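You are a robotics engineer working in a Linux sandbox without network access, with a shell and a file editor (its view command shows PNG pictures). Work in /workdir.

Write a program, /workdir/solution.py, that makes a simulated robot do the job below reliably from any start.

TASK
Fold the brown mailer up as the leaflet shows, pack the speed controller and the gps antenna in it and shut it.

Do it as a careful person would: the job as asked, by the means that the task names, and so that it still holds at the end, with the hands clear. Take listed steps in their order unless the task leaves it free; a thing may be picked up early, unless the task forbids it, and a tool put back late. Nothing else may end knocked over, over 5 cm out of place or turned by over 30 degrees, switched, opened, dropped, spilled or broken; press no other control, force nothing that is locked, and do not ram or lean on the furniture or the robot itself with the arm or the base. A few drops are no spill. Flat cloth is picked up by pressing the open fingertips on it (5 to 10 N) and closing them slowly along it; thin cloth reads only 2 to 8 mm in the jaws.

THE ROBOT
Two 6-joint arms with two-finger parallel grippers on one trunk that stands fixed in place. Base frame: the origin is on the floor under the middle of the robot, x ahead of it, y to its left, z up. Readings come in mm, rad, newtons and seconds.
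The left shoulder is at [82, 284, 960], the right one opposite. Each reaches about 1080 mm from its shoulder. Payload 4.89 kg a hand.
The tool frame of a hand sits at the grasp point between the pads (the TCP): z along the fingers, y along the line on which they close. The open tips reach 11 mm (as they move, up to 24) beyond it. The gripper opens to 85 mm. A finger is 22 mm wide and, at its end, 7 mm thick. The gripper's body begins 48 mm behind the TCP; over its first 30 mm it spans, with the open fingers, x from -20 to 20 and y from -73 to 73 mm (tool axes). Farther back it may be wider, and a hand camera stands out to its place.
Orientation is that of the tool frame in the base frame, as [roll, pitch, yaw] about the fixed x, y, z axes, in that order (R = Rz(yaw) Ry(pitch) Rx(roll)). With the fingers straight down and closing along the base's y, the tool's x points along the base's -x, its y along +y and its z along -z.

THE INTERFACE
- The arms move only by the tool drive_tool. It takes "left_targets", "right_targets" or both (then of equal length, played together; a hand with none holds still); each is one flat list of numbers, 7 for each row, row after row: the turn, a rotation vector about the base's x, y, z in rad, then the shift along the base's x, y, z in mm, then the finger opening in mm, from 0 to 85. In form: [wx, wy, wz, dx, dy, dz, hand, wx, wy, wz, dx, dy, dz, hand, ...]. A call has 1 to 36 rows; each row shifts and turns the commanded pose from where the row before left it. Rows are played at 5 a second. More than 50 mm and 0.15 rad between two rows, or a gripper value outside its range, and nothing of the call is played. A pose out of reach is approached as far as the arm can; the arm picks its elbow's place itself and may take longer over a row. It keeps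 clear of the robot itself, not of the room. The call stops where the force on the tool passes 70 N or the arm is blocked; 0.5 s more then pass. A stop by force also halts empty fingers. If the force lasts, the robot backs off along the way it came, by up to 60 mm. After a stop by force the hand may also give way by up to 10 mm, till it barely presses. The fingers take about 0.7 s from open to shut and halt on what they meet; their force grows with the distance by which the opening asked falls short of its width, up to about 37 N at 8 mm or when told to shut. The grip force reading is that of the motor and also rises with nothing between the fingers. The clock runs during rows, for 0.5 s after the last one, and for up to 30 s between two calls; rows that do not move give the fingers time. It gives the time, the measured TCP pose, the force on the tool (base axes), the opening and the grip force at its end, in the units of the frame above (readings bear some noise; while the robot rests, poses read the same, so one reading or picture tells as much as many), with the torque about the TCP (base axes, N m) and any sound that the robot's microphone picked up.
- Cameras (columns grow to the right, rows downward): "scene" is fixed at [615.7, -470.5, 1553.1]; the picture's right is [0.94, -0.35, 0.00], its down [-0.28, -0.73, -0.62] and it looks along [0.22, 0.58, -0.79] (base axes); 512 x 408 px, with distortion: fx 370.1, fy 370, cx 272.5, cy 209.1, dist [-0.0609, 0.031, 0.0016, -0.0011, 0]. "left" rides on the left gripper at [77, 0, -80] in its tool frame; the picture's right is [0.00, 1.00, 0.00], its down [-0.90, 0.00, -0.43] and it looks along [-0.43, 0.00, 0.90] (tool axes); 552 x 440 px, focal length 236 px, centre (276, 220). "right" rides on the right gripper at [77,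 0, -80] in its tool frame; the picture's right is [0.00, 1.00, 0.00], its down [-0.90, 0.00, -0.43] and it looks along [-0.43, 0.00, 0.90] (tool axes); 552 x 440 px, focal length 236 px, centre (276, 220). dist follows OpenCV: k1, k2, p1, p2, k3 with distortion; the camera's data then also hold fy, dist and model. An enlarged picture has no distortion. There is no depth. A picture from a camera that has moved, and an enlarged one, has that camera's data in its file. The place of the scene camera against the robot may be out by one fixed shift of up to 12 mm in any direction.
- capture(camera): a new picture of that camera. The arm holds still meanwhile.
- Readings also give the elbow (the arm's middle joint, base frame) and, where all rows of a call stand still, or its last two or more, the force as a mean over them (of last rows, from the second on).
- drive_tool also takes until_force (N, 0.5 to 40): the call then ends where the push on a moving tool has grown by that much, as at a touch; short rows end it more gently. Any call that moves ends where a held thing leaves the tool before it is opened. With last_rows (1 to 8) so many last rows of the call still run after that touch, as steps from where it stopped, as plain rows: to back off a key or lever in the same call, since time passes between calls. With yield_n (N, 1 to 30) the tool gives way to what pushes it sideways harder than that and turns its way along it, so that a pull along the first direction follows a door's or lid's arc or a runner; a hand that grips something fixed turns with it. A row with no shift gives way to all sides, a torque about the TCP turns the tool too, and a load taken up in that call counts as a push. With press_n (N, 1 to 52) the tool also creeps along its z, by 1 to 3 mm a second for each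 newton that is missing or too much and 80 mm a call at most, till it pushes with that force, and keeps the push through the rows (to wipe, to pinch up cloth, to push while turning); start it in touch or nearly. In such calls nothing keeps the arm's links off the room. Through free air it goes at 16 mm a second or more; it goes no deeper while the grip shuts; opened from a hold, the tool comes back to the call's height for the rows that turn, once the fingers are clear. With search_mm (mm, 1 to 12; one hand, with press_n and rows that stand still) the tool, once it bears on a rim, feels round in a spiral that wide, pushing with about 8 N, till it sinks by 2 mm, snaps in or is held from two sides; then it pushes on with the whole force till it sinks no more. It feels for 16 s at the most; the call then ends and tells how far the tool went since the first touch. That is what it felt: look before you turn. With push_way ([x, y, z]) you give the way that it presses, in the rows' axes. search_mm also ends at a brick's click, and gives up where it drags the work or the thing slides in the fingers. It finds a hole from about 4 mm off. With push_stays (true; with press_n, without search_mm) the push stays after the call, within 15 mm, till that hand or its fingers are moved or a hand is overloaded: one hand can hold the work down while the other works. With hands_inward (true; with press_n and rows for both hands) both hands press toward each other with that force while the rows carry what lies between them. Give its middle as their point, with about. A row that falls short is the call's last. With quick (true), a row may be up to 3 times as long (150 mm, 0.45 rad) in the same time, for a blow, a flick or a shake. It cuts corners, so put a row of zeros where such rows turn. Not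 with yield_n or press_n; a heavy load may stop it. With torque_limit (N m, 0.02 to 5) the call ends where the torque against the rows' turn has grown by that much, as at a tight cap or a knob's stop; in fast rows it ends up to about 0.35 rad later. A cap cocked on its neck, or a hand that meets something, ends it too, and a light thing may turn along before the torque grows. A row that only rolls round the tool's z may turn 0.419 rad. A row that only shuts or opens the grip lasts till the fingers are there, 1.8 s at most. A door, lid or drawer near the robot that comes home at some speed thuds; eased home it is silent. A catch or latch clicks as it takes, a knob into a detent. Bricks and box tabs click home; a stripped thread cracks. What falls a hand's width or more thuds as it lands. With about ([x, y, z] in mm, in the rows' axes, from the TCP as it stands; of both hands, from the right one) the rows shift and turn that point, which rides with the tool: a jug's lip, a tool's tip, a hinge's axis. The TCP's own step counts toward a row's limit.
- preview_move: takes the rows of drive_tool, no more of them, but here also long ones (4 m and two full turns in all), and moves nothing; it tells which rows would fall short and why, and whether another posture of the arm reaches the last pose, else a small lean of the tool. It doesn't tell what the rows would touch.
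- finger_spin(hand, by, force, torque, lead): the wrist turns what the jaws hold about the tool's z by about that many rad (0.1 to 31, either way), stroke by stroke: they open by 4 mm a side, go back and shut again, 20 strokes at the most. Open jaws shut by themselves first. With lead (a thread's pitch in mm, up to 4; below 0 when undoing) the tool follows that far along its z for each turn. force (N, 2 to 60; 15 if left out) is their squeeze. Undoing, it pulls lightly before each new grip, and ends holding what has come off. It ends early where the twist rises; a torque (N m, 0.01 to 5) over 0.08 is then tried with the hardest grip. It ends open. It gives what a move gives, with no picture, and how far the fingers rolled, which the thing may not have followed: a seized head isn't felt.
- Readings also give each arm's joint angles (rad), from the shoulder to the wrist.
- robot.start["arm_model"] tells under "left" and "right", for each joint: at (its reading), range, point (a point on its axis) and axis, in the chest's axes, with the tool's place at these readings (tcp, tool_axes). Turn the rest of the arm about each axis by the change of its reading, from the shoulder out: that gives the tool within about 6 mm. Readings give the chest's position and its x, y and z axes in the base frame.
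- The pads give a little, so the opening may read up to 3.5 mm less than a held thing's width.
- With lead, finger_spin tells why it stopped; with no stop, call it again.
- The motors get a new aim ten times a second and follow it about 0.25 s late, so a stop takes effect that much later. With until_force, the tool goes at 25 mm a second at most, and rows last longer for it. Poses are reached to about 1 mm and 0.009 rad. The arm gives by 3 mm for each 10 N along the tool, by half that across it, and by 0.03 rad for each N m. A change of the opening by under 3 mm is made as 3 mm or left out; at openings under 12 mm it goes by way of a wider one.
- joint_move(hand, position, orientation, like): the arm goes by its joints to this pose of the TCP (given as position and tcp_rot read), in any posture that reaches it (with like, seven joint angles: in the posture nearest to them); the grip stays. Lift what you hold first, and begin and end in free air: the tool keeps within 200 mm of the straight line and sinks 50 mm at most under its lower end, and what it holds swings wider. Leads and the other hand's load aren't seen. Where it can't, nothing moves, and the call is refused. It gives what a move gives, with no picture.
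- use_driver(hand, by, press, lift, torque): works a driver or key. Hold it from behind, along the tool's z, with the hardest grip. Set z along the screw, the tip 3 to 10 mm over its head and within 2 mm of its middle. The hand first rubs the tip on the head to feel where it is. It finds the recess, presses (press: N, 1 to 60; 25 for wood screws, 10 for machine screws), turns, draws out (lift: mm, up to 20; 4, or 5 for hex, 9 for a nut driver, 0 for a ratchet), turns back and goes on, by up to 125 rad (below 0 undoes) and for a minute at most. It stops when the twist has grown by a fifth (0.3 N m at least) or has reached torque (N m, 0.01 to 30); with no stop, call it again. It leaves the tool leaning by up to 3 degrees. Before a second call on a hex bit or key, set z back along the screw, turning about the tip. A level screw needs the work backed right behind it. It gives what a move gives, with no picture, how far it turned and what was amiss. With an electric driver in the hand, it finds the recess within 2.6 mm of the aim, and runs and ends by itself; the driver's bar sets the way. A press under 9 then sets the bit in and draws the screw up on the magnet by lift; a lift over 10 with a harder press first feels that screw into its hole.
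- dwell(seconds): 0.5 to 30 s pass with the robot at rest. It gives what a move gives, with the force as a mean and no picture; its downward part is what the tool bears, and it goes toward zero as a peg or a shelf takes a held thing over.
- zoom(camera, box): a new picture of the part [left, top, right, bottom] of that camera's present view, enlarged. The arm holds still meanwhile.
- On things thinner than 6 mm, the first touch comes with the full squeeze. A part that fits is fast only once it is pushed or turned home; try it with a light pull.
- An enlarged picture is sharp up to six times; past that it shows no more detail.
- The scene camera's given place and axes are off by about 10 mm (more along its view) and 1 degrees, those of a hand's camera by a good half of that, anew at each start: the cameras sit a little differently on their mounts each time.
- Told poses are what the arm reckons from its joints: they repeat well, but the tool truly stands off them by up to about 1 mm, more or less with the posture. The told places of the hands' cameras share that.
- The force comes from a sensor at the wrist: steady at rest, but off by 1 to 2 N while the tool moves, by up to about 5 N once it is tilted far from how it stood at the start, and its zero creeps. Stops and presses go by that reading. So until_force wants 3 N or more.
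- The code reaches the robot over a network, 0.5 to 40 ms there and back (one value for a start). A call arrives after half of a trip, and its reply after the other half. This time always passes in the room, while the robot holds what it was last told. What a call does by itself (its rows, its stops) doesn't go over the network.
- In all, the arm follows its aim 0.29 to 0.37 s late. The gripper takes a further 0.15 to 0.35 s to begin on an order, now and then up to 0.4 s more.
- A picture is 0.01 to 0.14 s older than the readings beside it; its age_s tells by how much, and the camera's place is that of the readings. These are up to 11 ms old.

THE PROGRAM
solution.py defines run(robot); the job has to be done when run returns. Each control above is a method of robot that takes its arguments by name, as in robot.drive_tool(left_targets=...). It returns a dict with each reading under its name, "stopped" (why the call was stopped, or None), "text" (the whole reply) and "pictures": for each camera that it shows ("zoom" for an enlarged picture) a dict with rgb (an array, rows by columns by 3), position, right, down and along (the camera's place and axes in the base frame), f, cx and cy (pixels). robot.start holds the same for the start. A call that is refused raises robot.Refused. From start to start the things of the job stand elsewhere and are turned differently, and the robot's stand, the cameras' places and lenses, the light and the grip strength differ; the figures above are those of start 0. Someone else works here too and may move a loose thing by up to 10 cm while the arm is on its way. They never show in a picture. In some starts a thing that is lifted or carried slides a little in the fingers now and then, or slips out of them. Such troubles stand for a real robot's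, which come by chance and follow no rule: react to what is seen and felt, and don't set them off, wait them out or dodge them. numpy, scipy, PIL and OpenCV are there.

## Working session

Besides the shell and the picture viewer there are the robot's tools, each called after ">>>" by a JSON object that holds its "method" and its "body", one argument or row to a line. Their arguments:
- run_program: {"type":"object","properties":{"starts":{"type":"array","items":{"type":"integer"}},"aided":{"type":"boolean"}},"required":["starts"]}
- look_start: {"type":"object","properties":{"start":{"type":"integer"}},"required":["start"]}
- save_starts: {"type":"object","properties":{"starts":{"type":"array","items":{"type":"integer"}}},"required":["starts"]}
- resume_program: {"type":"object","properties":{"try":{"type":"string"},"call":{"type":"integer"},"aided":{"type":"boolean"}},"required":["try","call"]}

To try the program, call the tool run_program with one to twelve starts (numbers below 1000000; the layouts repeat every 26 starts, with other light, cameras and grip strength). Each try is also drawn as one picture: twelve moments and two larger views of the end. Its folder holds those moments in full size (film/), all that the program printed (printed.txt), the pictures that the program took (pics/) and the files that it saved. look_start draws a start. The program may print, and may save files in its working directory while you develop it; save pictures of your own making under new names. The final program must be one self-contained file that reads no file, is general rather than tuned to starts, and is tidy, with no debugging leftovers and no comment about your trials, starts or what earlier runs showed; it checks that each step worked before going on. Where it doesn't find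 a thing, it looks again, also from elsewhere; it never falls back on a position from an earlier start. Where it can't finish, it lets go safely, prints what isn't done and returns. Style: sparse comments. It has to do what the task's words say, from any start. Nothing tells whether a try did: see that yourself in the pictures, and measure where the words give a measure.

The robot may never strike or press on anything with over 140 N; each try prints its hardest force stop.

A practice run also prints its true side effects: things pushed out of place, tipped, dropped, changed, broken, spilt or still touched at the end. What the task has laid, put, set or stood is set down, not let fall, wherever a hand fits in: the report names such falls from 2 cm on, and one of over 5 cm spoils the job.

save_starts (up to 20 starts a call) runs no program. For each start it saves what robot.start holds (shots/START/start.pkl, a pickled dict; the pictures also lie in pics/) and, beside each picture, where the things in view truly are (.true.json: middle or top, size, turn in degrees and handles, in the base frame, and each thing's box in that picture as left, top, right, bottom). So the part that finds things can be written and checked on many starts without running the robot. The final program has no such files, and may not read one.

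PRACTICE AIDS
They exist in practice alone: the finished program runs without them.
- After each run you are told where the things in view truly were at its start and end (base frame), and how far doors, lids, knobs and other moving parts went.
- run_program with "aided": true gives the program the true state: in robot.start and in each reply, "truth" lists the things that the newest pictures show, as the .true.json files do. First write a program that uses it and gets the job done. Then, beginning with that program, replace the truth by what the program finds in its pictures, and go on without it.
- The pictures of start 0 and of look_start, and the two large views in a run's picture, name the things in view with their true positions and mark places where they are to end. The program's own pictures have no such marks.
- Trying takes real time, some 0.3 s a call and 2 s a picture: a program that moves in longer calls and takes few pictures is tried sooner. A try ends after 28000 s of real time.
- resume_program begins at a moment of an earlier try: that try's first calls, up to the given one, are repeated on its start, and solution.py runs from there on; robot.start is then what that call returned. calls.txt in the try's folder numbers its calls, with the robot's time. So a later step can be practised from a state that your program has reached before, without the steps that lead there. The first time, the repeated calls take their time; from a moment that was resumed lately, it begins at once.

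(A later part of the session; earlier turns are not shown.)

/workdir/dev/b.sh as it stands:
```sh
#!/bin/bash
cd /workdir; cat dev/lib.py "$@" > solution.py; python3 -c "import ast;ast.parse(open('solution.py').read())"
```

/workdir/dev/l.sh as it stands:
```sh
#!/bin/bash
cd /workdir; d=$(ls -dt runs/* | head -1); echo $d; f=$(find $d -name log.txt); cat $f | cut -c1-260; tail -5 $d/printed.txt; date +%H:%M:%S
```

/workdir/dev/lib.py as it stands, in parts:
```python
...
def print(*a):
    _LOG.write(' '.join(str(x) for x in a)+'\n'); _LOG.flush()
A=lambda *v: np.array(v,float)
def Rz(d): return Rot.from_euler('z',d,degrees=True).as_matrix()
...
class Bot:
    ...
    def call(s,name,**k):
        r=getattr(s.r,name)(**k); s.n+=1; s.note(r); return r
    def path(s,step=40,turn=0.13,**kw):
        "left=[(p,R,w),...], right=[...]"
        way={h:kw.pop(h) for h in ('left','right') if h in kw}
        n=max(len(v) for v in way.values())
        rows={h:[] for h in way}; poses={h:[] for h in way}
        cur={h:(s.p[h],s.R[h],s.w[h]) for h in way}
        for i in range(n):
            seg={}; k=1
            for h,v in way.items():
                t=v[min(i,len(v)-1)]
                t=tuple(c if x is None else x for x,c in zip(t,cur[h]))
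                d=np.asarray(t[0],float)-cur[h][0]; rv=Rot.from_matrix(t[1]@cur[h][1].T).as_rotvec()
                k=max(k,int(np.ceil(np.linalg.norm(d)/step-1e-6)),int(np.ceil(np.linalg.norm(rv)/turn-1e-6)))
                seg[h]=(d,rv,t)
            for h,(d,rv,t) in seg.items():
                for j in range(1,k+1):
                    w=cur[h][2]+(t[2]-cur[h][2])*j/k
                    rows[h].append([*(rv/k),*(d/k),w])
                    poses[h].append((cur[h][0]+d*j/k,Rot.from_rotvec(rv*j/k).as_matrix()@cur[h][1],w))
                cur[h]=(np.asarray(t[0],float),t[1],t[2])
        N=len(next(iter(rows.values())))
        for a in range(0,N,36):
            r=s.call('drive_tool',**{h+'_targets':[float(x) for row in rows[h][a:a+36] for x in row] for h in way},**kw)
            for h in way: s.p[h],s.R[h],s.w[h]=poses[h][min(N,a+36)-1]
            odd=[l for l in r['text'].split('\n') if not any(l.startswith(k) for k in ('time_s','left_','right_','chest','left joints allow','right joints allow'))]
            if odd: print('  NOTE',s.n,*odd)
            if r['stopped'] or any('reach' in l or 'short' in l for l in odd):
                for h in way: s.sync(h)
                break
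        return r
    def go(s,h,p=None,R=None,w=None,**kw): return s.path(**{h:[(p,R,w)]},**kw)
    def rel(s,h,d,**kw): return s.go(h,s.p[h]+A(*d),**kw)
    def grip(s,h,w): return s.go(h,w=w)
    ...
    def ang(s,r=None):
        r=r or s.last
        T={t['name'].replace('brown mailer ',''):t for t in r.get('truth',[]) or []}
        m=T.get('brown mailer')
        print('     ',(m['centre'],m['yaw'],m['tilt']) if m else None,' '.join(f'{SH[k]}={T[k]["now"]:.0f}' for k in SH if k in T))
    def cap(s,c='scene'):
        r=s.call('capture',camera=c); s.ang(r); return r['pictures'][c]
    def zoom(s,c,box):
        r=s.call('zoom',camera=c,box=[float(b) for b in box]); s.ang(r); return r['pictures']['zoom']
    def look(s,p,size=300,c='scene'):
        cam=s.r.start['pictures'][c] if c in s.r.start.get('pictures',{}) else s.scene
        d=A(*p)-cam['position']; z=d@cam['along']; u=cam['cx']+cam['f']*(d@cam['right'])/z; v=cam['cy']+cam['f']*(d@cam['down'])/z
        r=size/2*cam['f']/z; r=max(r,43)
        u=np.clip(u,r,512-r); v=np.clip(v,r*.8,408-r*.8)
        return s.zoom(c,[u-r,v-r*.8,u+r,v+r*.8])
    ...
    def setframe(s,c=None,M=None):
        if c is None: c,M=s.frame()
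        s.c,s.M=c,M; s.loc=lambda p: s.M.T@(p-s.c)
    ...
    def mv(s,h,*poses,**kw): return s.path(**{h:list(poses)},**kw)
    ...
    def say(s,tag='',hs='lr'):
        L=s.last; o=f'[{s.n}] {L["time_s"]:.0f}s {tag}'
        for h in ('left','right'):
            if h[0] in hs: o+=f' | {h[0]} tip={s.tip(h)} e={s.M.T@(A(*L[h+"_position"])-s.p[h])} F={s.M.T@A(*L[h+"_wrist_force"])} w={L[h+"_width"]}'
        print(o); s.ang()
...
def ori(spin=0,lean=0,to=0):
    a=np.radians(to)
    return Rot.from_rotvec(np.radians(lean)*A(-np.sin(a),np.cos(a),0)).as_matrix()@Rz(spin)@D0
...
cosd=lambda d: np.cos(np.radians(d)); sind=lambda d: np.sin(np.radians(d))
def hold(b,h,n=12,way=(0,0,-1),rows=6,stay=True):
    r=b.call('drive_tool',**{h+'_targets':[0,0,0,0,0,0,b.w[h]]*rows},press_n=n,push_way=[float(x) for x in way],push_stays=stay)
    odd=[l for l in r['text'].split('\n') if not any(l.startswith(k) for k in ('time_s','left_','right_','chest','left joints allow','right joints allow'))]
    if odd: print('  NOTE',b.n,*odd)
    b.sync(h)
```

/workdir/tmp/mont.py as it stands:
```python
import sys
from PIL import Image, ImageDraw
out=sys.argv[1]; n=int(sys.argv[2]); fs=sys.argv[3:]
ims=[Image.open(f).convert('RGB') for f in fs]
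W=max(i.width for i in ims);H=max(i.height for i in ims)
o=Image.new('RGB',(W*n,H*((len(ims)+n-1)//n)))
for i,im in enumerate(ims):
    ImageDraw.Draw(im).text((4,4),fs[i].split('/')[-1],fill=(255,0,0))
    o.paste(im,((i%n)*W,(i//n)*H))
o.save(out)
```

```bash
cd /workdir; cat > dev/e3.py <<'E'
def run(robot):
    b=Bot(robot); b.cap(); b.setframe()
    b.scene=robot.start['pictures'].get('scene') or b.cap()
    b.rel('left',(0,0,20))
    b.mv('left',b.P((-45,30,20),0,25,160),b.P((-45,30,8),0,25,160)); hold(b,'left',20); b.say()
    def FW(): return b.truth['front wall']['now']
    for name,spin,lean,w,off in (('inner10',90,10,30,(0,15,0)),('inner0',90,0,30,(0,15,0)),('outer15',90,15,0,(0,-7,0)),('side',0,3,0,(-11,0,0))):
        b.setframe()
        R=ori(spin,lean,-90)
        if name.startswith('inner') and R[1,1]>0: off=(0,-15,0)
        if name.startswith('outer') and R[1,1]>0: off=(0,7,0)
        P=lambda y,z: b.P((45,y,z),spin,lean,-90,w,off)
        tip=lambda: b.tip('right')+R@A(*off)
        b.mv('right',P(-116,60),P(-116,10))
        b.rel('right',(0,0,-15),until_force=3,step=2); z=tip()[2]; print(name,'table',tip())
        b.mv('right',P(-116,z+.2),P(-100,z+.2),until_force=3,step=1); y=tip()[1]; print('edge',tip())
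        if name=='inner10': b.zoom('right',[330,230,430,310]) ; b.look(b.c+b.M@A(45,-110,10),100); b.cap()
        y+=2
        b.mv('right',P(y,z+.2),*[P(y+58*(1-cosd(a)),z+58*sind(a)) for a in (8,16,24,32,40)]); b.say(name,'r')
        b.mv('right',P(-135,45),P(-135,80)); b.say('free','r')
        if FW()>2:
            b.mv('right',b.P((45,-50,80),90),b.P((45,-50,12),90),b.P((45,-95,12),90),b.P((45,-95,2),90),b.P((45,-95,60),90)); b.say('flattened','r')
E
dev/b.sh dev/e3.py
```

```text
(no output)
```

>>> {"method": "resume_program", "body": {
  "try": "006_start21",
  "call": 17,
  "aided": true
}}

```text
start 21: the program ran to its end; ended at 72 s after 28 calls; force stops 0; side effects: rp mailer is still touched; picture: runs/010_start21/film.png
truly, at the start (base frame, mm): brown mailer middle [763.0, -111.0, 741.0], turned -99.0 degrees; speed controller middle [878.0, 175.0, 748.0], turned -142.0 degrees; brown mailer inside top [767.0, -112.0, 743.0], turned -99.0 degrees; gps antenna middle [714.0, -391.0, 748.0], turned 34.0 degrees
truly, at the end (base frame, mm): brown mailer middle [775.0, -51.0, 741.0], turned -101.0 degrees; speed controller middle [881.0, 178.0, 748.0], turned -141.0 degrees; brown mailer inside top [779.0, -52.0, 743.0], turned -101.0 degrees; gps antenna middle [714.0, -391.0, 748.0], turned 34.0 degrees; brown mailer left back ear middle [873.0, 34.0, 742.0], turned to 0.2 degrees (shut 90.0, open 0.0); brown mailer left outer wall middle [797.0, 59.0, 742.0], turned to 0.1 degrees (shut 90.0, open 0.0); brown mailer back wall middle [854.0, -67.0, 741.0], turned to 0.1 degrees (shut 90.0, open 0.0); brown mailer left wall top middle [803.0, 92.0, 742.0], turned to 0.0 degrees (shut 90.0, open 0.0); brown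 mailer left front ear middle [717.0, 65.0, 742.0], turned to 0.2 degrees (shut 90.0, open 0.0); brown mailer front wall middle [696.0, -36.0, 742.0], turned to -0.0 degrees (shut 90.0, open 0.0); brown mailer left inner wall middle [809.0, 123.0, 742.0], turned to 0.0 degrees (shut 90.0, open 0.0); brown mailer right front ear middle [677.0, -136.0, 742.0], turned to 0.0 degrees (shut 90.0, open 0.0); brown mailer left lid wing middle [950.0, 9.0, 742.0], turned to 0.2 degrees (shut 90.0, open 0.0); brown mailer lid middle [932.0, -83.0, 742.0], turned to -0.0 degrees (shut 90.0, open 0.0); brown mailer right back ear middle [833.0, -167.0, 742.0], turned to 0.0 degrees (shut 90.0, open 0.0); brown mailer right outer wall middle [753.0, -162.0, 742.0], turned to 0.0 degrees (shut 90.0, open 0.0)
truly, parts that move: brown mailer front wall turns from 90 (shut) to 0 (open) degrees: 0.2 at the start, -0 to 0.2 on the way, -0 at the end; brown mailer back wall turns from 90 (shut) to 0 (open) degrees: 0 at the start, 0 to 0.1 on the way, 0.1 at the end; brown mailer left outer wall turns from 90 (shut) to 0 (open) degrees: 0 at the start, 0 to 0.1 on the way, 0.1 at the end; brown mailer right outer wall turns from 90 (shut) to 0 (open) degrees: 0 at the start, 0 to 0 on the way, 0 at the end; brown mailer left front ear turns from 90 (shut) to 0 (open) degrees: 0.2 at the start, 0.2 to 0.2 on the way, 0.2 at the end; brown mailer left back ear turns from 90 (shut) to 0 (open) degrees: 0.2 at the start, 0.2 to 0.2 on the way, 0.2 at the end; brown mailer right front ear turns from 90 (shut) to 0 (open) degrees: 0 at the start, 0 to 0 on the way, 0 at the end; brown mailer right back ear turns from 90 (shut) to 0 (open) degrees: 0 at the start, 0 to 0 on the way, 0 at the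 end
```

```bash
/workdir/dev/l.sh | grep -v NOTE; cd /workdir; python3 tmp/mont.py tmp/a.png 2 $(ls -dt runs/* | head -1)/pics/*zoom.png
```

```text
runs/010_start21
      ([773.0, -51.0, 741.0], -101.0, 0) rfe=0 FW=0 row=0 rwt=0 riw=0 lfe=0 rbe=0 low=0 BW=0 liw=0 lbe=0 lw=0 LID=-0
      ([773.0, -51.0, 741.0], -101.0, 0) rfe=0 FW=0 row=0 rwt=0 riw=0 lfe=0 rbe=0 low=0 BW=0 liw=0 lbe=0 lw=0 LID=-0
[5] 35s  | l tip=[-43.9  30.6   4.5] e=[0. 0. 0.] F=[-0.8 -9.2 19.4] w=0.0 | r tip=[208.4 -34.2 135.1] e=[ 0.1 -0.4  0.3] F=[ 0.1  0.6 -0.4] w=0.0
      ([774.0, -51.0, 741.0], -101.0, 0) rfe=0 FW=0 row=0 rwt=0 riw=0 lfe=0 rbe=0 low=0 BW=0 liw=0 lbe=0 lw=0 LID=-0
inner10 table [  45.5 -117.4    0.9]
edge [  45.  -116.7    0.3]
      ([774.0, -51.0, 741.0], -101.0, 0) rfe=0 FW=0 row=0 rwt=0 riw=0 lfe=0 rbe=0 low=0 BW=0 liw=0 lbe=0 lw=0 LID=-0
      ([774.0, -51.0, 741.0], -101.0, 0) rfe=0 FW=0 row=0 rwt=0 riw=0 lfe=0 rbe=0 low=0 BW=0 liw=0 lbe=0 lw=0 LID=-0
      ([774.0, -51.0, 741.0], -101.0, 0) rfe=0 FW=0 row=0 rwt=0 lfe=0 low=0 BW=0 lwt=0 liw=0 lbe=0 lw=0 LID=-0
[12] 43s inner10 | r tip=[ 45.4 -86.   41. ] e=[0.4 0.3 0.2] F=[-0.1 -0.1 -0.9] w=29.9
      ([774.0, -51.0, 741.0], -101.0, 0) rfe=0 FW=0 row=0 rwt=0 lfe=0 low=0 BW=0 lwt=0 liw=0 lbe=0 lw=0 LID=-0
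[13] 45s free | r tip=[  45.1 -119.1   82.8] e=[0.1 1.2 0.2] F=[ 0.5 -0.3 -0.8] w=29.9
      ([774.0, -51.0, 741.0], -101.0, 0) rfe=0 FW=0 row=0 lfe=0 rbe=0 low=0 BW=0 lwt=0 liw=0 lbe=0 lw=0 LID=-0
inner0 table [  44.8 -115.8    3. ]
edge [  45.  -104.8    2.7]
[17] 53s inner0 | r tip=[ 45.  -74.2  40.4] e=[-0.   0.   0.1] F=[ 0.6  0.  -1.2] w=29.9
      ([774.0, -51.0, 741.0], -101.0, 0) rfe=0 FW=-0 row=0 rwt=0 lfe=0 low=0 BW=0 lwt=0 liw=0 lbe=0 lw=0 LID=-0
[18] 54s free | r tip=[  45.4 -120.4   79.5] e=[ 0.4 -0.4 -0.4] F=[ 0.1  0.5 -0.4] w=29.9
      ([774.0, -51.0, 741.0], -101.0, 0) rfe=0 FW=-0 row=0 lfe=0 rbe=0 low=0 BW=0 lwt=0 liw=0 lbe=0 lw=0 LID=-0
outer15 table [  44.9 -116.     2.5]
edge [  45.1 -114.     2.3]
[22] 61s outer15 | r tip=[  44.4 -105.1   38.6] e=[-0.6 -0.1  0.6] F=[-0.6 -0.  -0.9] w=0.0
      ([775.0, -51.0, 741.0], -101.0, 0) rfe=0 FW=-0 row=0 rwt=0 lfe=0 low=0 BW=0 lwt=0 liw=0 lbe=0 lw=0 LID=-0
[23] 62s free | r tip=[  44.9 -142.5   78.7] e=[-0.1 -0.8  0.5] F=[-0.6 -0.5 -1.2] w=0.0
      ([775.0, -51.0, 741.0], -101.0, 0) rfe=0 FW=-0 row=0 lfe=0 rbe=0 low=0 BW=0 lwt=0 liw=0 lbe=0 lw=0 LID=-0
side table [  45.  -116.1    0.9]
edge [  44.8 -115.3    0.9]
[27] 71s side | r tip=[  44.6 -110.6   38.2] e=[-0.5  0.2  0.6] F=[ 0.4 -0.2 -0.7] w=0.0
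      ([775.0, -51.0, 741.0], -101.0, 0) rfe=0 FW=-0 row=0 rwt=0 lfe=0 low=0 BW=0 lwt=0 liw=0 lbe=0 lw=0 LID=-0
[28] 72s free | r tip=[  45.5 -146.5   79.1] e=[ 0.4 -0.4 -0.3] F=[ 0.4 -0.7 -1.3] w=0.0
      ([775.0, -51.0, 741.0], -101.0, 0) rfe=0 FW=-0 row=0 lfe=0 rbe=0 low=0 BW=0 lwt=0 liw=0 lbe=0 lw=0 LID=-0
14:19:47
```

View /workdir/tmp/a.png

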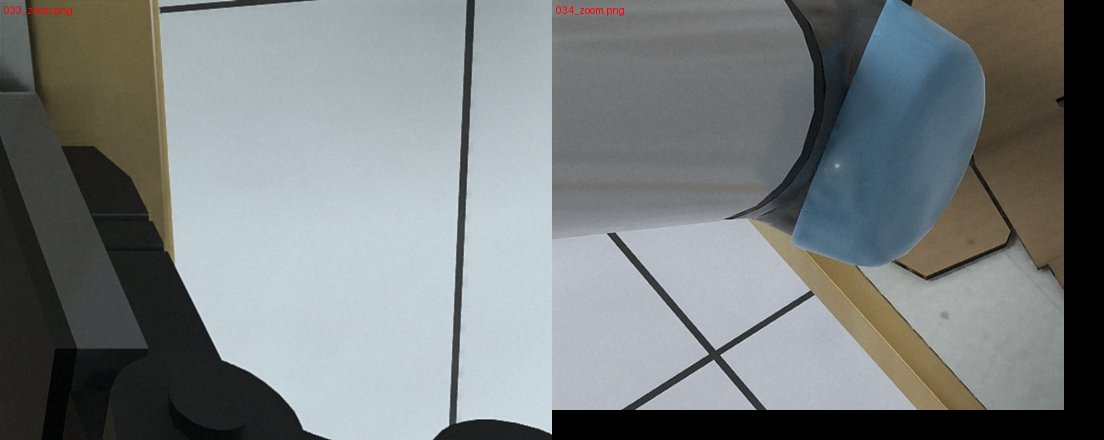

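```bash
cd /workdir; cat > dev/e3.py <<'E'
def run(robot):
    b=Bot(robot); b.cap(); b.setframe()
    b.rel('left',(0,0,20))
    b.mv('left',b.P((-45,30,20),0,25,160),b.P((-45,30,8),0,25,160)); hold(b,'left',20); b.say()
    def FW(): return b.truth['front wall']['now']
    for name,spin,lean,w,off in (('inner10',90,10,30,(0,15,0)),('inner5',90,5,50,(0,25,0)),('outer0',90,0,0,(0,-7,0)),('side',0,0,0,(-11,0,0))):
        b.setframe()
        R=ori(spin,lean,-90)
        if name.startswith('inner') and R[1,1]>0: off=(0,-w/2,0)
        if name.startswith('outer') and R[1,1]>0: off=(0,7,0)
        P=lambda y,z: b.P((45,y,z),spin,lean,-90,w,off)
        tip=lambda: b.tip('right')+R@A(*off)
        b.mv('right',P(-116,60),P(-116,10))
        b.rel('right',(0,0,-15),until_force=3,step=2); z=tip()[2]; print(name,'table',tip())
        b.mv('right',P(-114,z),P(-107.5,z),step=2); print('edge',tip()); b.say('','r')
        y=-107.5
        b.mv('right',P(y,z),*[P(y+58*(1-cosd(a)),z+58*sind(a)) for a in (8,16,24,32,40)]); b.say(name,'r')
        b.mv('right',P(-135,45),P(-135,80)); b.say('free','r')
        if FW()>2:
            b.mv('right',b.P((45,-50,80),90),b.P((45,-50,12),90),b.P((45,-95,12),90),b.P((45,-95,2),90),b.P((45,-95,60),90)); b.say('flattened','r')
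E
sed -i "s/' '.join(f'{SH\[k\]}={T\[k\]\[\"now\"\]:.0f}' for k in SH if k in T))/' '.join(f'{SH[k]}={T[k][\"now\"]:.0f}' for k in SH if k in T and abs(T[k]['now'])>.5), 'unseen:', ','.join(SH[k] for k in SH if k not in T))/" dev/lib.py
sed -i "s/if odd: print('  NOTE',s.n,\*odd)/odd=[l for l in odd if 'as much as was asked' not in l]\n            if odd: print('  NOTE',s.n,*odd)/" dev/lib.py
dev/b.sh dev/e3.py
```

```text
(no output)
```

>>> {"method": "resume_program", "body": {
  "try": "006_start21",
  "call": 17,
  "aided": true
}}

```text
start 21: the program ran to its end; ended at 73 s after 24 calls; force stops 0; side effects: rp mailer is still touched; picture: runs/011_start21/film.png
truly, at the start (base frame, mm): brown mailer middle [763.0, -111.0, 741.0], turned -99.0 degrees; speed controller middle [878.0, 175.0, 748.0], turned -142.0 degrees; brown mailer inside top [767.0, -112.0, 743.0], turned -99.0 degrees; gps antenna middle [714.0, -391.0, 748.0], turned 34.0 degrees
truly, at the end (base frame, mm): brown mailer middle [778.0, -54.0, 741.0], turned -99.0 degrees; speed controller middle [881.0, 178.0, 748.0], turned -141.0 degrees; brown mailer inside top [782.0, -54.0, 743.0], turned -99.0 degrees; gps antenna middle [714.0, -391.0, 748.0], turned 34.0 degrees; brown mailer left back ear middle [872.0, 36.0, 742.0], turned to 0.2 degrees (shut 90.0, open 0.0); brown mailer left outer wall middle [795.0, 58.0, 742.0], turned to 0.3 degrees (shut 90.0, open 0.0); brown mailer back wall middle [858.0, -66.0, 742.0], turned to 0.2 degrees (shut 90.0, open 0.0); brown mailer left wall top middle [800.0, 91.0, 742.0], turned to 0.0 degrees (shut 90.0, open 0.0); brown mailer left front ear middle [715.0, 60.0, 742.0], turned to 0.2 degrees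 (shut 90.0, open 0.0); brown mailer front wall middle [698.0, -41.0, 742.0], turned to 1.0 degrees (shut 90.0, open 0.0); brown mailer left inner wall middle [805.0, 122.0, 742.0], turned to 0.0 degrees (shut 90.0, open 0.0); brown mailer left lid wing middle [951.0, 15.0, 742.0], turned to 0.2 degrees (shut 90.0, open 0.0); brown mailer right front ear middle [684.0, -143.0, 742.0], turned to 0.0 degrees (shut 90.0, open 0.0); brown mailer lid middle [937.0, -78.0, 742.0], turned to 0.0 degrees (shut 90.0, open 0.0); brown mailer right back ear middle [841.0, -167.0, 742.0], turned to 0.0 degrees (shut 90.0, open 0.0); brown mailer right outer wall middle [761.0, -165.0, 742.0], turned to 0.7 degrees (shut 90.0, open 0.0)
truly, parts that move: brown mailer front wall turns from 90 (shut) to 0 (open) degrees: 0.2 at the start, -0 to 1 on the way, 1 at the end; brown mailer back wall turns from 90 (shut) to 0 (open) degrees: 0 at the start, 0 to 0.3 on the way, 0.2 at the end; brown mailer left outer wall turns from 90 (shut) to 0 (open) degrees: 0 at the start, 0 to 0.4 on the way, 0.3 at the end; brown mailer right outer wall turns from 90 (shut) to 0 (open) degrees: 0 at the start, 0 to 0.9 on the way, 0.7 at the end; brown mailer left front ear turns from 90 (shut) to 0 (open) degrees: 0.2 at the start, 0.2 to 0.2 on the way, 0.2 at the end; brown mailer left back ear turns from 90 (shut) to 0 (open) degrees: 0.2 at the start, 0.2 to 0.2 on the way, 0.2 at the end; brown mailer right front ear turns from 90 (shut) to 0 (open) degrees: 0 at the start, 0 to 0 on the way, 0 at the end; brown mailer right back ear turns from 90 (shut) to 0 (open) degrees: 0 at the start, 0 to 0 on the way, 0 at the end
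```

```bash
/workdir/dev/l.sh
```

```text
runs/011_start21
      ([773.0, -51.0, 741.0], -101.0, 0)  unseen: lwt,rw,TF
[4] 35s  | l tip=[-43.8  30.5   4.4] e=[0. 0. 0.] F=[-1.2 -8.8 19.8] w=0.0 | r tip=[208.4 -34.2 135.1] e=[ 0.1 -0.4  0.3] F=[ 0.3  0.4 -0.1] w=0.0
      ([774.0, -51.0, 741.0], -101.0, 0)  unseen: lwt,rw,TF
inner10 table [  45.8 -117.     0.5]
edge [  44.5 -108.5    0.8]
[7] 42s  | r tip=[ 44.5 -93.7   3.4] e=[-0.5 -0.7  0.3] F=[ 1.5 -3.2 -0.3] w=30.4
      ([775.0, -52.0, 741.0], -101.0, 0)  unseen: lwt,rw,TF
[8] 44s inner10 | r tip=[ 44.5 -79.3  40.2] e=[-0.4 -0.  -0.2] F=[ 0.4 -0.1 -1.4] w=29.9
      ([775.0, -52.0, 741.0], -101.0, 0) FW=1 unseen: lwt,rw,TF
[9] 46s free | r tip=[  44.1 -120.    82.3] e=[-0.9  0.4 -0.3] F=[-0.7 -0.2 -0.1] w=29.9
      ([775.0, -52.0, 741.0], -101.0, 0) FW=1 unseen: riw,lwt,TF
inner5 table [  44.4 -115.5    0.4]
edge [  45.2 -109.     0.1]
[12] 51s  | r tip=[ 45.2 -84.1   2.2] e=[ 0.1 -1.3 -0.5] F=[ 1.3 -3.8 -0.7] w=50.7
      ([775.0, -52.0, 742.0], -101.0, 0) FW=1 unseen: lwt,rw,TF
[13] 53s inner5 | r tip=[ 45.1 -68.4  39.6] e=[ 0.   0.7 -0.3] F=[ 0.2 -0.4 -0.4] w=49.9
      ([776.0, -52.0, 741.0], -100.0, 0) FW=1 unseen: lwt,rw,TF
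[14] 54s free | r tip=[  44.6 -110.4   82.1] e=[-0.5 -0.3 -0.1] F=[ 0.1  0.1 -0.9] w=49.9
      ([776.0, -52.0, 741.0], -100.0, 0) FW=1 unseen: riw,lwt,TF
outer0 table [  44.5 -116.2    0.2]
edge [  45.9 -108.    -0.3]
[17] 60s  | r tip=[  45.9 -115.    -0.3] e=[ 0.9 -0.5 -0.5] F=[ 1.5 -3.9  0.1] w=0.0
      ([776.0, -53.0, 741.0], -100.0, 0) FW=1 unseen: lwt,rw,TF
[18] 62s outer0 | r tip=[  45.2 -100.7   37.2] e=[ 0.3  0.2 -0.3] F=[ 0.5  0.2 -0.5] w=0.0
      ([777.0, -53.0, 741.0], -99.0, 0) row=1 unseen: lwt,rw,TF
[19] 63s free | r tip=[  45.1 -141.2   79.5] e=[ 0.2  0.7 -0.5] F=[ 0.7  0.6 -1.1] w=0.0
      ([777.0, -53.0, 741.0], -99.0, 0) row=1 unseen: riw,lwt,TF
side table [  45.9 -116.3   -0.4]
edge [  45.1 -109.8   -0.4]
[22] 70s  | r tip=[  45.1 -120.8   -0.4] e=[ 0.1 -2.  -0. ] F=[ 2.9 -7.6  1.3] w=0.0
      ([777.0, -53.0, 741.0], -99.0, 0) row=1 unseen: lwt,rw,TF
[23] 72s side | r tip=[  44.7 -105.    37.2] e=[-0.2  0.   0.3] F=[ 0.2 -0.1 -1. ] w=0.0
      ([778.0, -54.0, 741.0], -99.0, 0) FW=1 row=1 unseen: lwt,rw,TF
[24] 73s free | r tip=[  44.7 -146.1   80.1] e=[-0.3 -0.   0.1] F=[ 0.3 -0.2 -1.2] w=0.0
      ([778.0, -54.0, 741.0], -99.0, 0) FW=1 row=1 unseen: riw,lwt,TF
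14:21:47
```

```bash
cd /workdir; cat > dev/e4.py <<'E'
def run(robot):
    b=Bot(robot); b.scene=b.cap(); b.setframe()
    for n,v in ((-1.5,3),(-6,3),(-1.5,10),(-3,30)):
        b.rel('left',(0,0,15)); b.setframe(); b.mv('left',b.P((0,0,12)),b.P((0,0,3+n)),step=5)
        b.rel('left',(-30,0,0),step=v); b.say(f'drag {n} {v}','l')
    b.rel('left',(0,0,20)); b.setframe()
    b.mv('left',b.P((-55,35,20),0,30,160),b.P((-55,35,8),0,30,160)); hold(b,'left',12); b.say()
    b.setframe()
    def P(y,z,lean=45): return b.P((40,y,z),90,lean,-90,0,(0,7*np.sign(ori(90,0)[1,1]),0))
    b.mv('right',P(-160,60),P(-150,-15),P(-104,-15),P(-100,0)); b.say('under','r')
    def arc(a,r=45,lean=45): return P(-51.5-r*cosd(a)-2*sind(a),1.5+r*sind(a)-2*cosd(a),lean)
    prev=0
    for a in (15,30,60,90,120,150,165):
        ln=lambda a:45 if a<100 else 30
        up=list(range(prev,a+1,15))
        b.mv('right',*[arc(x,45,ln(x)) for x in up],step=8); b.say(f'at {a}','r')
        b.call('dwell',seconds=1); b.say('held','r')
        prev=max(0,a-105)//15*15
        b.mv('right',*[arc(x,45,ln(x)) for x in range(a,prev-1,-15)],step=8); b.say(f'back to {prev}','r')
        b.call('dwell',seconds=5); b.ang()
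    b.call('dwell',seconds=30); b.ang()
    b.mv('right',P(-150,40),b.P((200,-150,150)))
    b.look(b.c,300)
    b.rel('left',(0,0,200))
    cam=b.scene; z=cam['right']; p=A(720,-20,1080)
    for x in (-cam['down'],):
        R=np.c_[x,np.cross(z,x),z]
        b.go('left',p,R,0); b.look(p-90*z,260); print(b.last['left_position'],b.last['left_tcp_rot'])
        R=R@Rz(90)
        b.go('left',p,R,0); b.look(p-90*z,260); print(b.last['left_position'],b.last['left_tcp_rot'])
        b.go('left',p,R,85); b.look(p-90*z,260); print(b.last['left_position'],b.last['left_tcp_rot'])
E
dev/b.sh dev/e4.py
```

```text
(no output)
```

>>> {"method": "resume_program", "body": {
  "try": "006_start21",
  "call": 17,
  "aided": true
}}

```text
start 21: the program ran to its end; ended at 194 s after 55 calls; force stops 0; side effects: none; picture: runs/012_start21/film.png
truly, at the start (base frame, mm): brown mailer middle [763.0, -111.0, 741.0], turned -99.0 degrees; speed controller middle [878.0, 175.0, 748.0], turned -142.0 degrees; brown mailer inside top [767.0, -112.0, 743.0], turned -99.0 degrees; gps antenna middle [714.0, -391.0, 748.0], turned 34.0 degrees
truly, at the end (base frame, mm): brown mailer middle [722.0, -61.0, 742.0], turned -91.0 degrees; speed controller middle [880.0, 178.0, 748.0], turned -141.0 degrees; brown mailer inside top [726.0, -61.0, 743.0], turned -91.0 degrees; gps antenna middle [714.0, -391.0, 748.0], turned 34.0 degrees; brown mailer right front ear middle [644.0, -161.0, 754.0], turned to 0.0 degrees (shut 90.0, open 0.0); brown mailer front wall middle [645.0, -59.0, 755.0], turned to 26.8 degrees (shut 90.0, open 0.0); brown mailer right inner wall middle [718.0, -238.0, 742.0], turned to -0.0 degrees (shut 90.0, open 0.0);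 brown mailer right wall top middle [719.0, -206.0, 742.0], turned to -0.0 degrees (shut 90.0, open 0.0); brown mailer right outer wall middle [720.0, -174.0, 742.0], turned to 0.1 degrees (shut 90.0, open 0.0); brown mailer right back ear middle [800.0, -165.0, 742.0], turned to 0.0 degrees (shut 90.0, open 0.0); brown mailer left front ear middle [648.0, 44.0, 754.0], turned to 0.2 degrees (shut 90.0, open 0.0); brown mailer left outer wall middle [725.0, 52.0, 742.0], turned to 0.5 degrees (shut 90.0, open 0.0); brown mailer back wall middle [804.0, -62.0, 742.0], turned to 0.0 degrees (shut 90.0, open 0.0); brown mailer left back ear middle [804.0, 40.0, 742.0], turned to 0.3 degrees (shut 90.0, open 0.0); brown mailer left wall top middle [726.0, 85.0, 742.0], turned to 0.0 degrees (shut 90.0, open 0.0); brown mailer left inner wall middle [726.0, 117.0, 742.0], turned to 0.0 degrees (shut 90.0, open 0.0)
truly, parts that move: brown mailer front wall turns from 90 (shut) to 0 (open) degrees: 0.2 at the start, 0.2 to 55.1 on the way, 26.8 at the end; brown mailer back wall turns from 90 (shut) to 0 (open) degrees: 0 at the start, 0 to 10.9 on the way, 0 at the end; brown mailer left outer wall turns from 90 (shut) to 0 (open) degrees: 0 at the start, 0 to 2 on the way, 0.5 at the end; brown mailer right outer wall turns from 90 (shut) to 0 (open) degrees: 0 at the start, 0 to 0.3 on the way, 0.1 at the end; brown mailer left front ear turns from 90 (shut) to 0 (open) degrees: 0.2 at the start, 0.2 to 0.2 on the way, 0.2 at the end; brown mailer left back ear turns from 90 (shut) to 0 (open) degrees: 0.2 at the start, 0.2 to 0.3 on the way, 0.3 at the end; brown mailer right front ear turns from 90 (shut) to 0 (open) degrees: 0 at the start, 0 to 0 on the way, 0 at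 the end; brown mailer right back ear turns from 90 (shut) to 0 (open) degrees: 0 at the start, 0 to 0 on the way, 0 at the end
```

```bash
/workdir/dev/l.sh | sed 's/unseen.*//'; cd /workdir; python3 tmp/mont.py tmp/a.png 2 $(ls -dt runs/* | head -1)/pics/*zoom.png
```

```text
runs/012_start21
      ([773.0, -51.0, 741.0], -101.0, 0)  
[4] 36s drag -1.5 3 | l tip=[  7.4 -28.2   2.8] e=[1.7 1.2 1.3] F=[-1.9  2.2  7.2] w=0.0
      ([758.0, -51.0, 741.0], -101.0, 0)  
[7] 42s drag -6 3 | l tip=[  7.1 -25.7   2.6] e=[1.5 3.5 5.6] F=[-1.9  4.9 15.5] w=0.0
      ([741.0, -52.0, 741.0], -101.0, 0)  
[10] 46s drag -1.5 10 | l tip=[  6.4 -27.1   2.6] e=[0.7 2.3 1.1] F=[-0.5  2.6  7.1] w=0.0
      ([725.0, -52.0, 741.0], -101.0, 0)  
[13] 49s drag -3 30 | l tip=[  7.1 -26.2   2.4] e=[1.3 3.1 2.4] F=[-0.7  3.7 10.2] w=0.0
      ([711.0, -52.0, 741.0], -101.0, 0)  
[16] 54s  | l tip=[-53.5  34.9   4.9] e=[0. 0. 0.] F=[-0.4 -5.8 12.7] w=0.0 | r tip=[195.4  26.7 134.9] e=[-0.1 -0.1  0.1] F=[ 0.3  0.5 -0.1] w=0.0
      ([711.0, -52.0, 741.0], -101.0, 0)  
[17] 58s under | r tip=[  40.8 -105.7   -5.5] e=[ 0.8 -0.6 -0.5] F=[-0.8 -3.5 -2.4] w=0.0
      ([713.0, -53.0, 745.0], -100.0, 4) FW=3 low=1 BW=4 
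[18] 59s at 15 | r tip=[  41.  -100.4    6.2] e=[1.  0.1 0. ] F=[-2.3 -2.4 -2.8] w=0.0
      ([715.0, -55.0, 748.0], -99.0, 7) FW=6 low=1 BW=7 
[19] 61s held | r tip=[  41.1 -100.3    6.3] e=[1.  0.2 0.1] F=[-2.  -2.2 -3. ] w=0.0
      ([715.0, -55.0, 748.0], -99.0, 7) FW=6 low=1 BW=7 
[20] 62s back to 0 | r tip=[  41.  -101.6   -5. ] e=[ 1.  -0.1  0.5] F=[-1.3 -3.  -1.4] w=0.0
      ([715.0, -55.0, 745.0], -98.0, 4) FW=5 low=1 BW=4 
      ([715.0, -55.0, 745.0], -98.0, 4) FW=5 low=1 BW=4 
[22] 69s at 30 | r tip=[ 40.9 -97.7  17.3] e=[ 0.8 -1.2  0.1] F=[ 0.2 -6.1 -3. ] w=0.0
      ([716.0, -55.0, 750.0], -98.0, 9) FW=11 low=2 BW=9 
[23] 70s held | r tip=[ 40.8 -97.4  17.3] e=[ 0.8 -0.9  0.1] F=[ 0.1 -5.6 -3. ] w=0.0
      ([716.0, -55.0, 750.0], -98.0, 9) FW=11 low=2 BW=9 
[24] 72s back to 0 | r tip=[  40.9 -101.5   -5.4] e=[0.9 0.1 0.1] F=[-1.2 -3.2 -1.3] w=0.0
      ([716.0, -56.0, 744.0], -98.0, 3) FW=5 low=1 BW=3 
      ([716.0, -56.0, 744.0], -98.0, 3) FW=5 low=1 BW=3 
[26] 80s at 60 | r tip=[ 41.4 -82.3  34. ] e=[ 1.3 -1.5 -0.4] F=[-0.3 -6.2 -2.8] w=0.0
      ([720.0, -58.0, 751.0], -96.0, 11) FW=27 low=2 BW=11 
[27] 82s held | r tip=[ 41.4 -82.2  34. ] e=[ 1.4 -1.4 -0.4] F=[ 0.1 -5.7 -2.9] w=0.0
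      ([720.0, -58.0, 751.0], -96.0, 11) FW=27 low=2 BW=11 
[28] 84s back to 0 | r tip=[  40.9 -101.1   -5.6] e=[ 0.8  0.4 -0.1] F=[-1.9 -1.  -1.2] w=0.0
      ([718.0, -57.0, 742.0], -96.0, 0) FW=11 low=1 
      ([718.0, -57.0, 742.0], -96.0, 0) FW=11 low=1 
[30] 93s at 90 | r tip=[ 40.4 -60.   42. ] e=[ 0.3 -1.4  0.5] F=[-0.5 -5.1 -1.6] w=0.0
      ([724.0, -61.0, 748.0], -92.0, 7) FW=55 low=1 BW=7 
[31] 94s held | r tip=[ 40.3 -59.8  42.1] e=[ 0.3 -1.2  0.6] F=[-0.3 -4.7 -1.9] w=0.0
      ([724.0, -61.0, 748.0], -92.0, 7) FW=55 low=1 BW=7 
[32] 98s back to 0 | r tip=[  40.6 -101.6   -5.2] e=[ 0.6 -0.1  0.3] F=[-2.  -1.1 -0.7] w=0.0
      ([723.0, -61.0, 741.0], -92.0, 0) FW=27 low=1 
      ([723.0, -61.0, 741.0], -91.0, 0) FW=27 low=1 
[34] 107s at 120 | r tip=[ 41.3 -36.9  38.2] e=[ 1.2 -0.   0.3] F=[-1.1 -1.6 -0.4] w=0.0
      ([723.0, -61.0, 741.0], -91.0, 0) FW=27 low=1 
[35] 109s held | r tip=[ 41.3 -36.9  38.3] e=[ 1.2 -0.   0.4] F=[-1.  -1.3 -0.5] w=0.0
      ([723.0, -61.0, 741.0], -91.0, 0) FW=27 low=1 
[36] 113s back to 15 | r tip=[  40.8 -100.2    6.3] e=[0.8 0.2 0. ] F=[-1.8 -1.3 -0.8] w=0.0
      ([723.0, -61.0, 741.0], -91.0, 0) FW=27 low=1 
      ([723.0, -61.0, 741.0], -91.0, 0) FW=27 low=1 
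[38] 123s at 150 | r tip=[ 41.  -19.9  22.6] e=[ 1.  -0.4  0.3] F=[-1.  -1.7 -0.6] w=0.0
      ([723.0, -61.0, 741.0], -91.0, 0) FW=27 low=1 
[39] 124s held | r tip=[ 41.1 -20.   22.6] e=[ 1.  -0.5  0.3] F=[-0.8 -1.4 -0.5] w=0.0
      ([723.0, -61.0, 741.0], -91.0, 0) FW=27 low=1 
[40] 128s back to 45 | r tip=[ 40.7 -89.1  26.9] e=[ 0.7  0.5 -0.1] F=[-1.7 -0.8 -0.9] w=0.0
      ([723.0, -61.0, 741.0], -91.0, 0) FW=27 low=1 
      ([723.0, -61.0, 741.0], -91.0, 0) FW=27 low=1 
[42] 138s at 165 | r tip=[ 40.9 -15.2  11.9] e=[ 0.9 -0.6  0.2] F=[-0.9 -0.6 -0.4] w=0.0
      ([723.0, -61.0, 741.0], -91.0, 0) FW=27 low=1 
[43] 140s held | r tip=[ 41.  -15.1  11.9] e=[ 1.  -0.6  0.2] F=[-0.6 -0.3 -0.4] w=0.0
      ([723.0, -61.0, 741.0], -91.0, 0) FW=27 low=1 
[44] 144s back to 60 | r tip=[ 40.7 -80.3  35. ] e=[0.7 0.4 0.5] F=[-1.3 -0.7 -0.9] w=0.0
      ([723.0, -61.0, 741.0], -91.0, 0) FW=27 low=1 
      ([723.0, -61.0, 741.0], -91.0, 0) FW=27 low=1 
      ([723.0, -61.0, 741.0], -91.0, 0) FW=27 low=1 
      ([723.0, -61.0, 741.0], -91.0, 0) FW=27 low=1 
  NOTE 50 left hand out of reach, approached as far as the arm can: row 16 (row 16: joint 6 at its end (1 is at the shoulder); short by 5.0 mm and 0.14 rad)
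      ([722.0, -61.0, 742.0], -91.0, 0) FW=27 
[736.4, -10.8, 1030.5] [-2.0, -1.531, -2.567]
      ([722.0, -61.0, 742.0], -91.0, 0) FW=27 
[720.2, -19.3, 1080.3] [-1.567, -0.85, -2.243]
      ([722.0, -61.0, 742.0], -91.0, 0) FW=27 
[720.4, -19.1, 1080.1] [-1.567, -0.85, -2.241]
14:26:19
```

View /workdir/tmp/a.png

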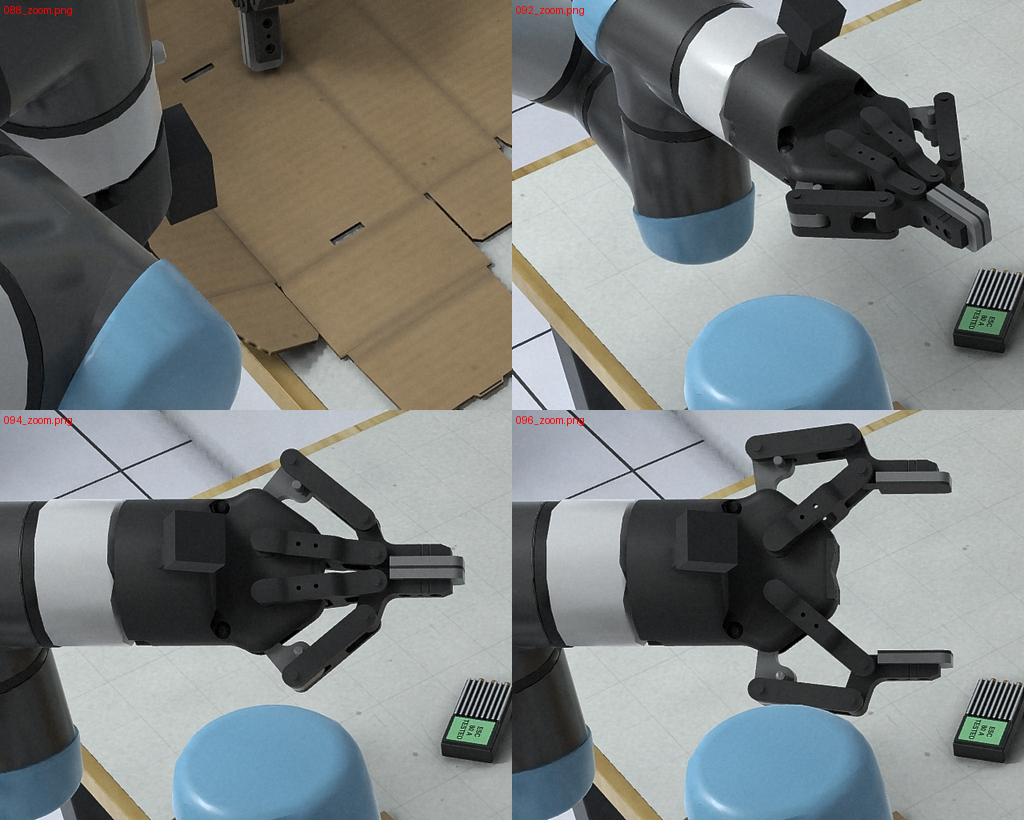

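```bash
cd /workdir; sed -i "s/, 'unseen:', ','.join(SH\[k\] for k in SH if k not in T))/, '?'+','.join(SH[k] for k in SH if k not in T and k in s.truth and abs(s.truth[k]['now'])>2))/" dev/lib.py
cat > dev/e5.py <<'E'
def run(robot):
    b=Bot(robot); b.scene=b.cap(); b.setframe()
    b.rel('left',(0,0,100)); b.go('left',A(600,400,950))
    def P(a,r=28,w=0,up=0,spin=90):
        return b.P((25,-51.5-r*cosd(a),1.5+r*sind(a)+up),spin,90-a,-90,w)
    b.mv('right',b.P((100,-200,120),90,45,-90,30),P(0,90,30,up=20),P(0,80,30),P(0,30,30)); b.say('at','r')
    b.mv('right',P(0,28,0),P(0,28,0)); b.grip('right',0); b.say('pinch','r')
    prev=0
    for a in (30,60,90,110,125,140):
        b.mv('right',*[P(x,up=2) for x in range(prev+5,a+1,5)]); b.say(f'at {a} T={b.M.T@A(*b.last["right_ft_torque"])*1000}','r')
        prev=max(0,a-55)
        b.mv('right',*[P(x,up=2) for x in range(a-5,prev-1,-5)]); b.say(f'back {prev} T={b.M.T@A(*b.last["right_ft_torque"])*1000}','r')
    b.grip('right',30); b.rel('right',(0,0,80)); b.say('free','r')
    b.go('right',A(600,-400,900)); b.look(b.c,300)
E
dev/b.sh dev/e5.py
```

```text
(no output)
```

>>> {"method": "resume_program", "body": {
  "try": "012_start21",
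  "call": 30,
  "aided": true
}}

```text
start 21: the program ran to its end; ended at 102 s after 22 calls; force stops 0; side effects: none; picture: runs/013_start21/film.png
truly, at the start (base frame, mm): brown mailer middle [763.0, -111.0, 741.0], turned -99.0 degrees; speed controller middle [878.0, 175.0, 748.0], turned -142.0 degrees; brown mailer inside top [767.0, -112.0, 743.0], turned -99.0 degrees; gps antenna middle [714.0, -391.0, 748.0], turned 34.0 degrees
truly, at the end (base frame, mm): brown mailer middle [714.0, -52.0, 742.0], turned -101.0 degrees; speed controller middle [880.0, 178.0, 748.0], turned -141.0 degrees; brown mailer inside top [718.0, -52.0, 743.0], turned -101.0 degrees; gps antenna middle [714.0, -391.0, 748.0], turned 34.0 degrees; brown mailer right inner wall middle [680.0, -226.0, 742.0], turned to 0.0 degrees (shut 90.0, open 0.0); brown mailer right wall top middle [686.0, -195.0, 742.0], turned to 0.0 degrees (shut 90.0, open 0.0); brown mailer right front ear middle [635.0, -140.0, 768.0], turned to -1.2 degrees (shut 90.0, open 0.0); brown mailer right outer wall middle [693.0, -163.0, 742.0], turned to -0.0 degrees (shut 90.0, open 0.0); brown mailer right back ear middle [773.0, -167.0, 742.0], turned to 0.2 degrees (shut 90.0, open 0.0); brown mailer left inner wall middle [748.0, 123.0, 742.0], turned to 0.0 degrees (shut 90.0, open 0.0); brown mailer right lid wing middle [854.0, -174.0, 742.0], turned to 0.2 degrees (shut 90.0, open 0.0); brown mailer front wall middle [654.0, -40.0, 769.0], turned to 70.8 degrees (shut 90.0, open 0.0); brown mailer left front ear middle [674.0, 61.0, 768.0], turned to -1.2 degrees (shut 90.0, open 0.0); brown mailer left wall top middle [742.0, 91.0, 742.0], turned to 0.0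 degrees (shut 90.0, open 0.0); brown mailer back wall middle [794.0, -67.0, 742.0], turned to 0.1 degrees (shut 90.0, open 0.0); brown mailer left outer wall middle [736.0, 59.0, 742.0], turned to 0.0 degrees (shut 90.0, open 0.0)
truly, parts that move: brown mailer front wall turns from 90 (shut) to 0 (open) degrees: 0.2 at the start, 0 to 138.2 on the way, 70.8 at the end; brown mailer back wall turns from 90 (shut) to 0 (open) degrees: 0 at the start, -0.2 to 1.7 on the way, 0.1 at the end; brown mailer left outer wall turns from 90 (shut) to 0 (open) degrees: 0 at the start, 0 to 0.2 on the way, 0 at the end; brown mailer right outer wall turns from 90 (shut) to 0 (open) degrees: 0 at the start, 0 to 0.2 on the way, -0 at the end; brown mailer left front ear turns from 90 (shut) to 0 (open) degrees: 0.2 at the start, -2.8 to 0.3 on the way, -1.2 at the end; brown mailer left back ear turns from 90 (shut) to 0 (open) degrees: 0.2 at the start, 0.2 to 0.3 on the way, 0.2 at the end; brown mailer right front ear turns from 90 (shut) to 0 (open) degrees: 0 at the start, -2.8 to 0 on the way, -1.2 at the end; brown mailer right back ear turns from 90 (shut) to 0 (open) degrees: 0 at the start, 0 to 0.2 on the way, 0.2 at the end
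```

```bash
/workdir/dev/l.sh; cd /workdir; head -40 runs/012_start21/calls.txt | tail -28 | tr '\n' ';'
```

```text
runs/013_start21
      ([711.0, -52.0, 741.0], -101.0, 0)  ?
[4] 59s at | r tip=[ 24.9 -81.4   1.4] e=[-0.1  0.2  0. ] F=[-2.5 -3.2 -1.7] w=30.7
      ([711.0, -52.0, 741.0], -101.0, 0)  ?
[6] 61s pinch | r tip=[ 24.6 -79.6   1.5] e=[-0.3 -0.2  0.1] F=[-2.4 -2.8 -2.5] w=2.9
      ([711.0, -52.0, 742.0], -101.0, 0)  ?
[7] 63s at 30 T=[ 851.8 -241.9 -290. ] | r tip=[ 25.1 -75.6  18. ] e=[ 0.  -0.1  0.4] F=[-2.9 -2.1 -0.4] w=2.9
      ([711.0, -53.0, 743.0], -101.0, 2) FW=27 BW=2 ?
[8] 65s back 0 T=[ 152.4 -102.8 -350. ] | r tip=[ 25.3 -79.2   3. ] e=[ 0.4  0.2 -0.3] F=[-3.1 -3.7 -0.8] w=2.9
      ([711.0, -52.0, 746.0], -101.0, 4) FW=4 ?
[9] 68s at 60 T=[ 479.1 -263.4  -50. ] | r tip=[ 25.2 -65.9  27.9] e=[ 0.2 -0.5  0.2] F=[-1.1 -0.3  0.1] w=2.9
      ([711.0, -52.0, 743.0], -101.0, 1) FW=58 BW=1 ?
[10] 71s back 5 T=[ 197.4 -124.6 -240. ] | r tip=[ 24.6 -79.2   5.9] e=[-0.3  0.1  0.1] F=[-2.1 -2.3 -1.5] w=2.9
      ([711.0, -51.0, 751.0], -101.0, 9) FW=15 ?
[11] 75s at 90 T=[153.   -0.8 -40. ] | r tip=[ 25.2 -51.1  31.6] e=[0.1 0.4 0.2] F=[ 1.2 -0.9  0.5] w=2.9
      ([712.0, -52.0, 742.0], -101.0, 0) FW=89 ?
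[12] 78s back 35 T=[ 293.1 -197.7 -140. ] | r tip=[ 25.2 -74.   19.6] e=[0.2 0.4 0.1] F=[-1.7 -1.4 -1.3] w=2.9
      ([713.0, -51.0, 742.0], -101.0, 0) FW=35 ?
[13] 81s at 110 T=[-55.9 182.7 -80. ] | r tip=[ 25.3 -41.9  30.7] e=[0.2 0.  1. ] F=[1.9 0.1 0.9] w=2.9
      ([711.0, -51.0, 742.0], -101.0, 0) FW=109 ?
[14] 84s back 55 T=[ 181.  -250.1 -110. ] | r tip=[ 25.2 -67.7  26.7] e=[ 0.2 -0.1  0.4] F=[-1.7 -0.5 -1. ] w=2.9
      ([712.0, -51.0, 742.0], -101.0, 0) FW=55 ?
[15] 87s at 125 T=[-153.2  316.6 -170. ] | r tip=[ 25.3 -35.3  27.2] e=[0.2 0.2 0.9] F=[ 1.9 -0.   0.4] w=2.9
      ([710.0, -51.0, 742.0], -101.0, 0) FW=124 ?
[16] 90s back 70 T=[ 91.1 160.3 130. ] | r tip=[ 25.2 -61.1  30.4] e=[ 0.2 -0.   0.7] F=[ 0.2 -0.5  1.7] w=2.9
      ([712.0, -51.0, 741.0], -101.0, 0) FW=70 ?
[17] 94s at 140 T=[  22.4  147.  -140. ] | r tip=[ 25.3 -29.1  23.2] e=[0.3 0.9 1.9] F=[0.9 1.4 2.9] w=2.9
      ([710.0, -51.0, 742.0], -101.0, 1) rfe=-3 FW=138 lfe=-3 BW=1 ?
[18] 97s back 85 T=[-56.7  29.7  30. ] | r tip=[ 25.2 -53.9  32.5] e=[ 0.3 -0.1  1.2] F=[ 0.4  0.8 -0.5] w=2.9
      ([711.0, -51.0, 741.0], -101.0, 0) rfe=-1 FW=85 lfe=-1 ?
[20] 99s free | r tip=[ 24.8 -54.1 112.2] e=[-0.1 -0.1  0.4] F=[ 0.   0.5 -0.7] w=29.9
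      ([714.0, -52.0, 742.0], -101.0, 0) rfe=-1 FW=71 lfe=-1 ?
      ([714.0, -52.0, 742.0], -101.0, 0) rfe=-1 FW=71 lfe=-1 ?
14:29:18
13 20.1 s capture;14 24.2 s drive_tool;15 26.4 s drive_tool;16 28.9 s drive_tool;17 29.7 s drive_tool;18 29.8 s capture;19 31.5 s drive_tool;20 33.5 s drive_tool;21 36.1 s drive_tool;22 37.0 s drive_tool;23 39.0 s drive_tool;24 41.6 s drive_tool;25 42.5 s drive_tool;26 44.3 s drive_tool;27 45.5 s drive_tool;28 46.4 s drive_tool;29 48.4 s drive_tool;30 49.2 s drive_tool;31 50.1 s drive_tool;32 51.9 s drive_tool;33 53.8 s drive_tool;34 57.8 s drive_tool;35 59.0 s drive_tool;36 60.6 s dwell;37 61.8 s drive_tool;38 67.3 s dwell;39 69.0 s drive_tool;40 70.5 s dwell;
```

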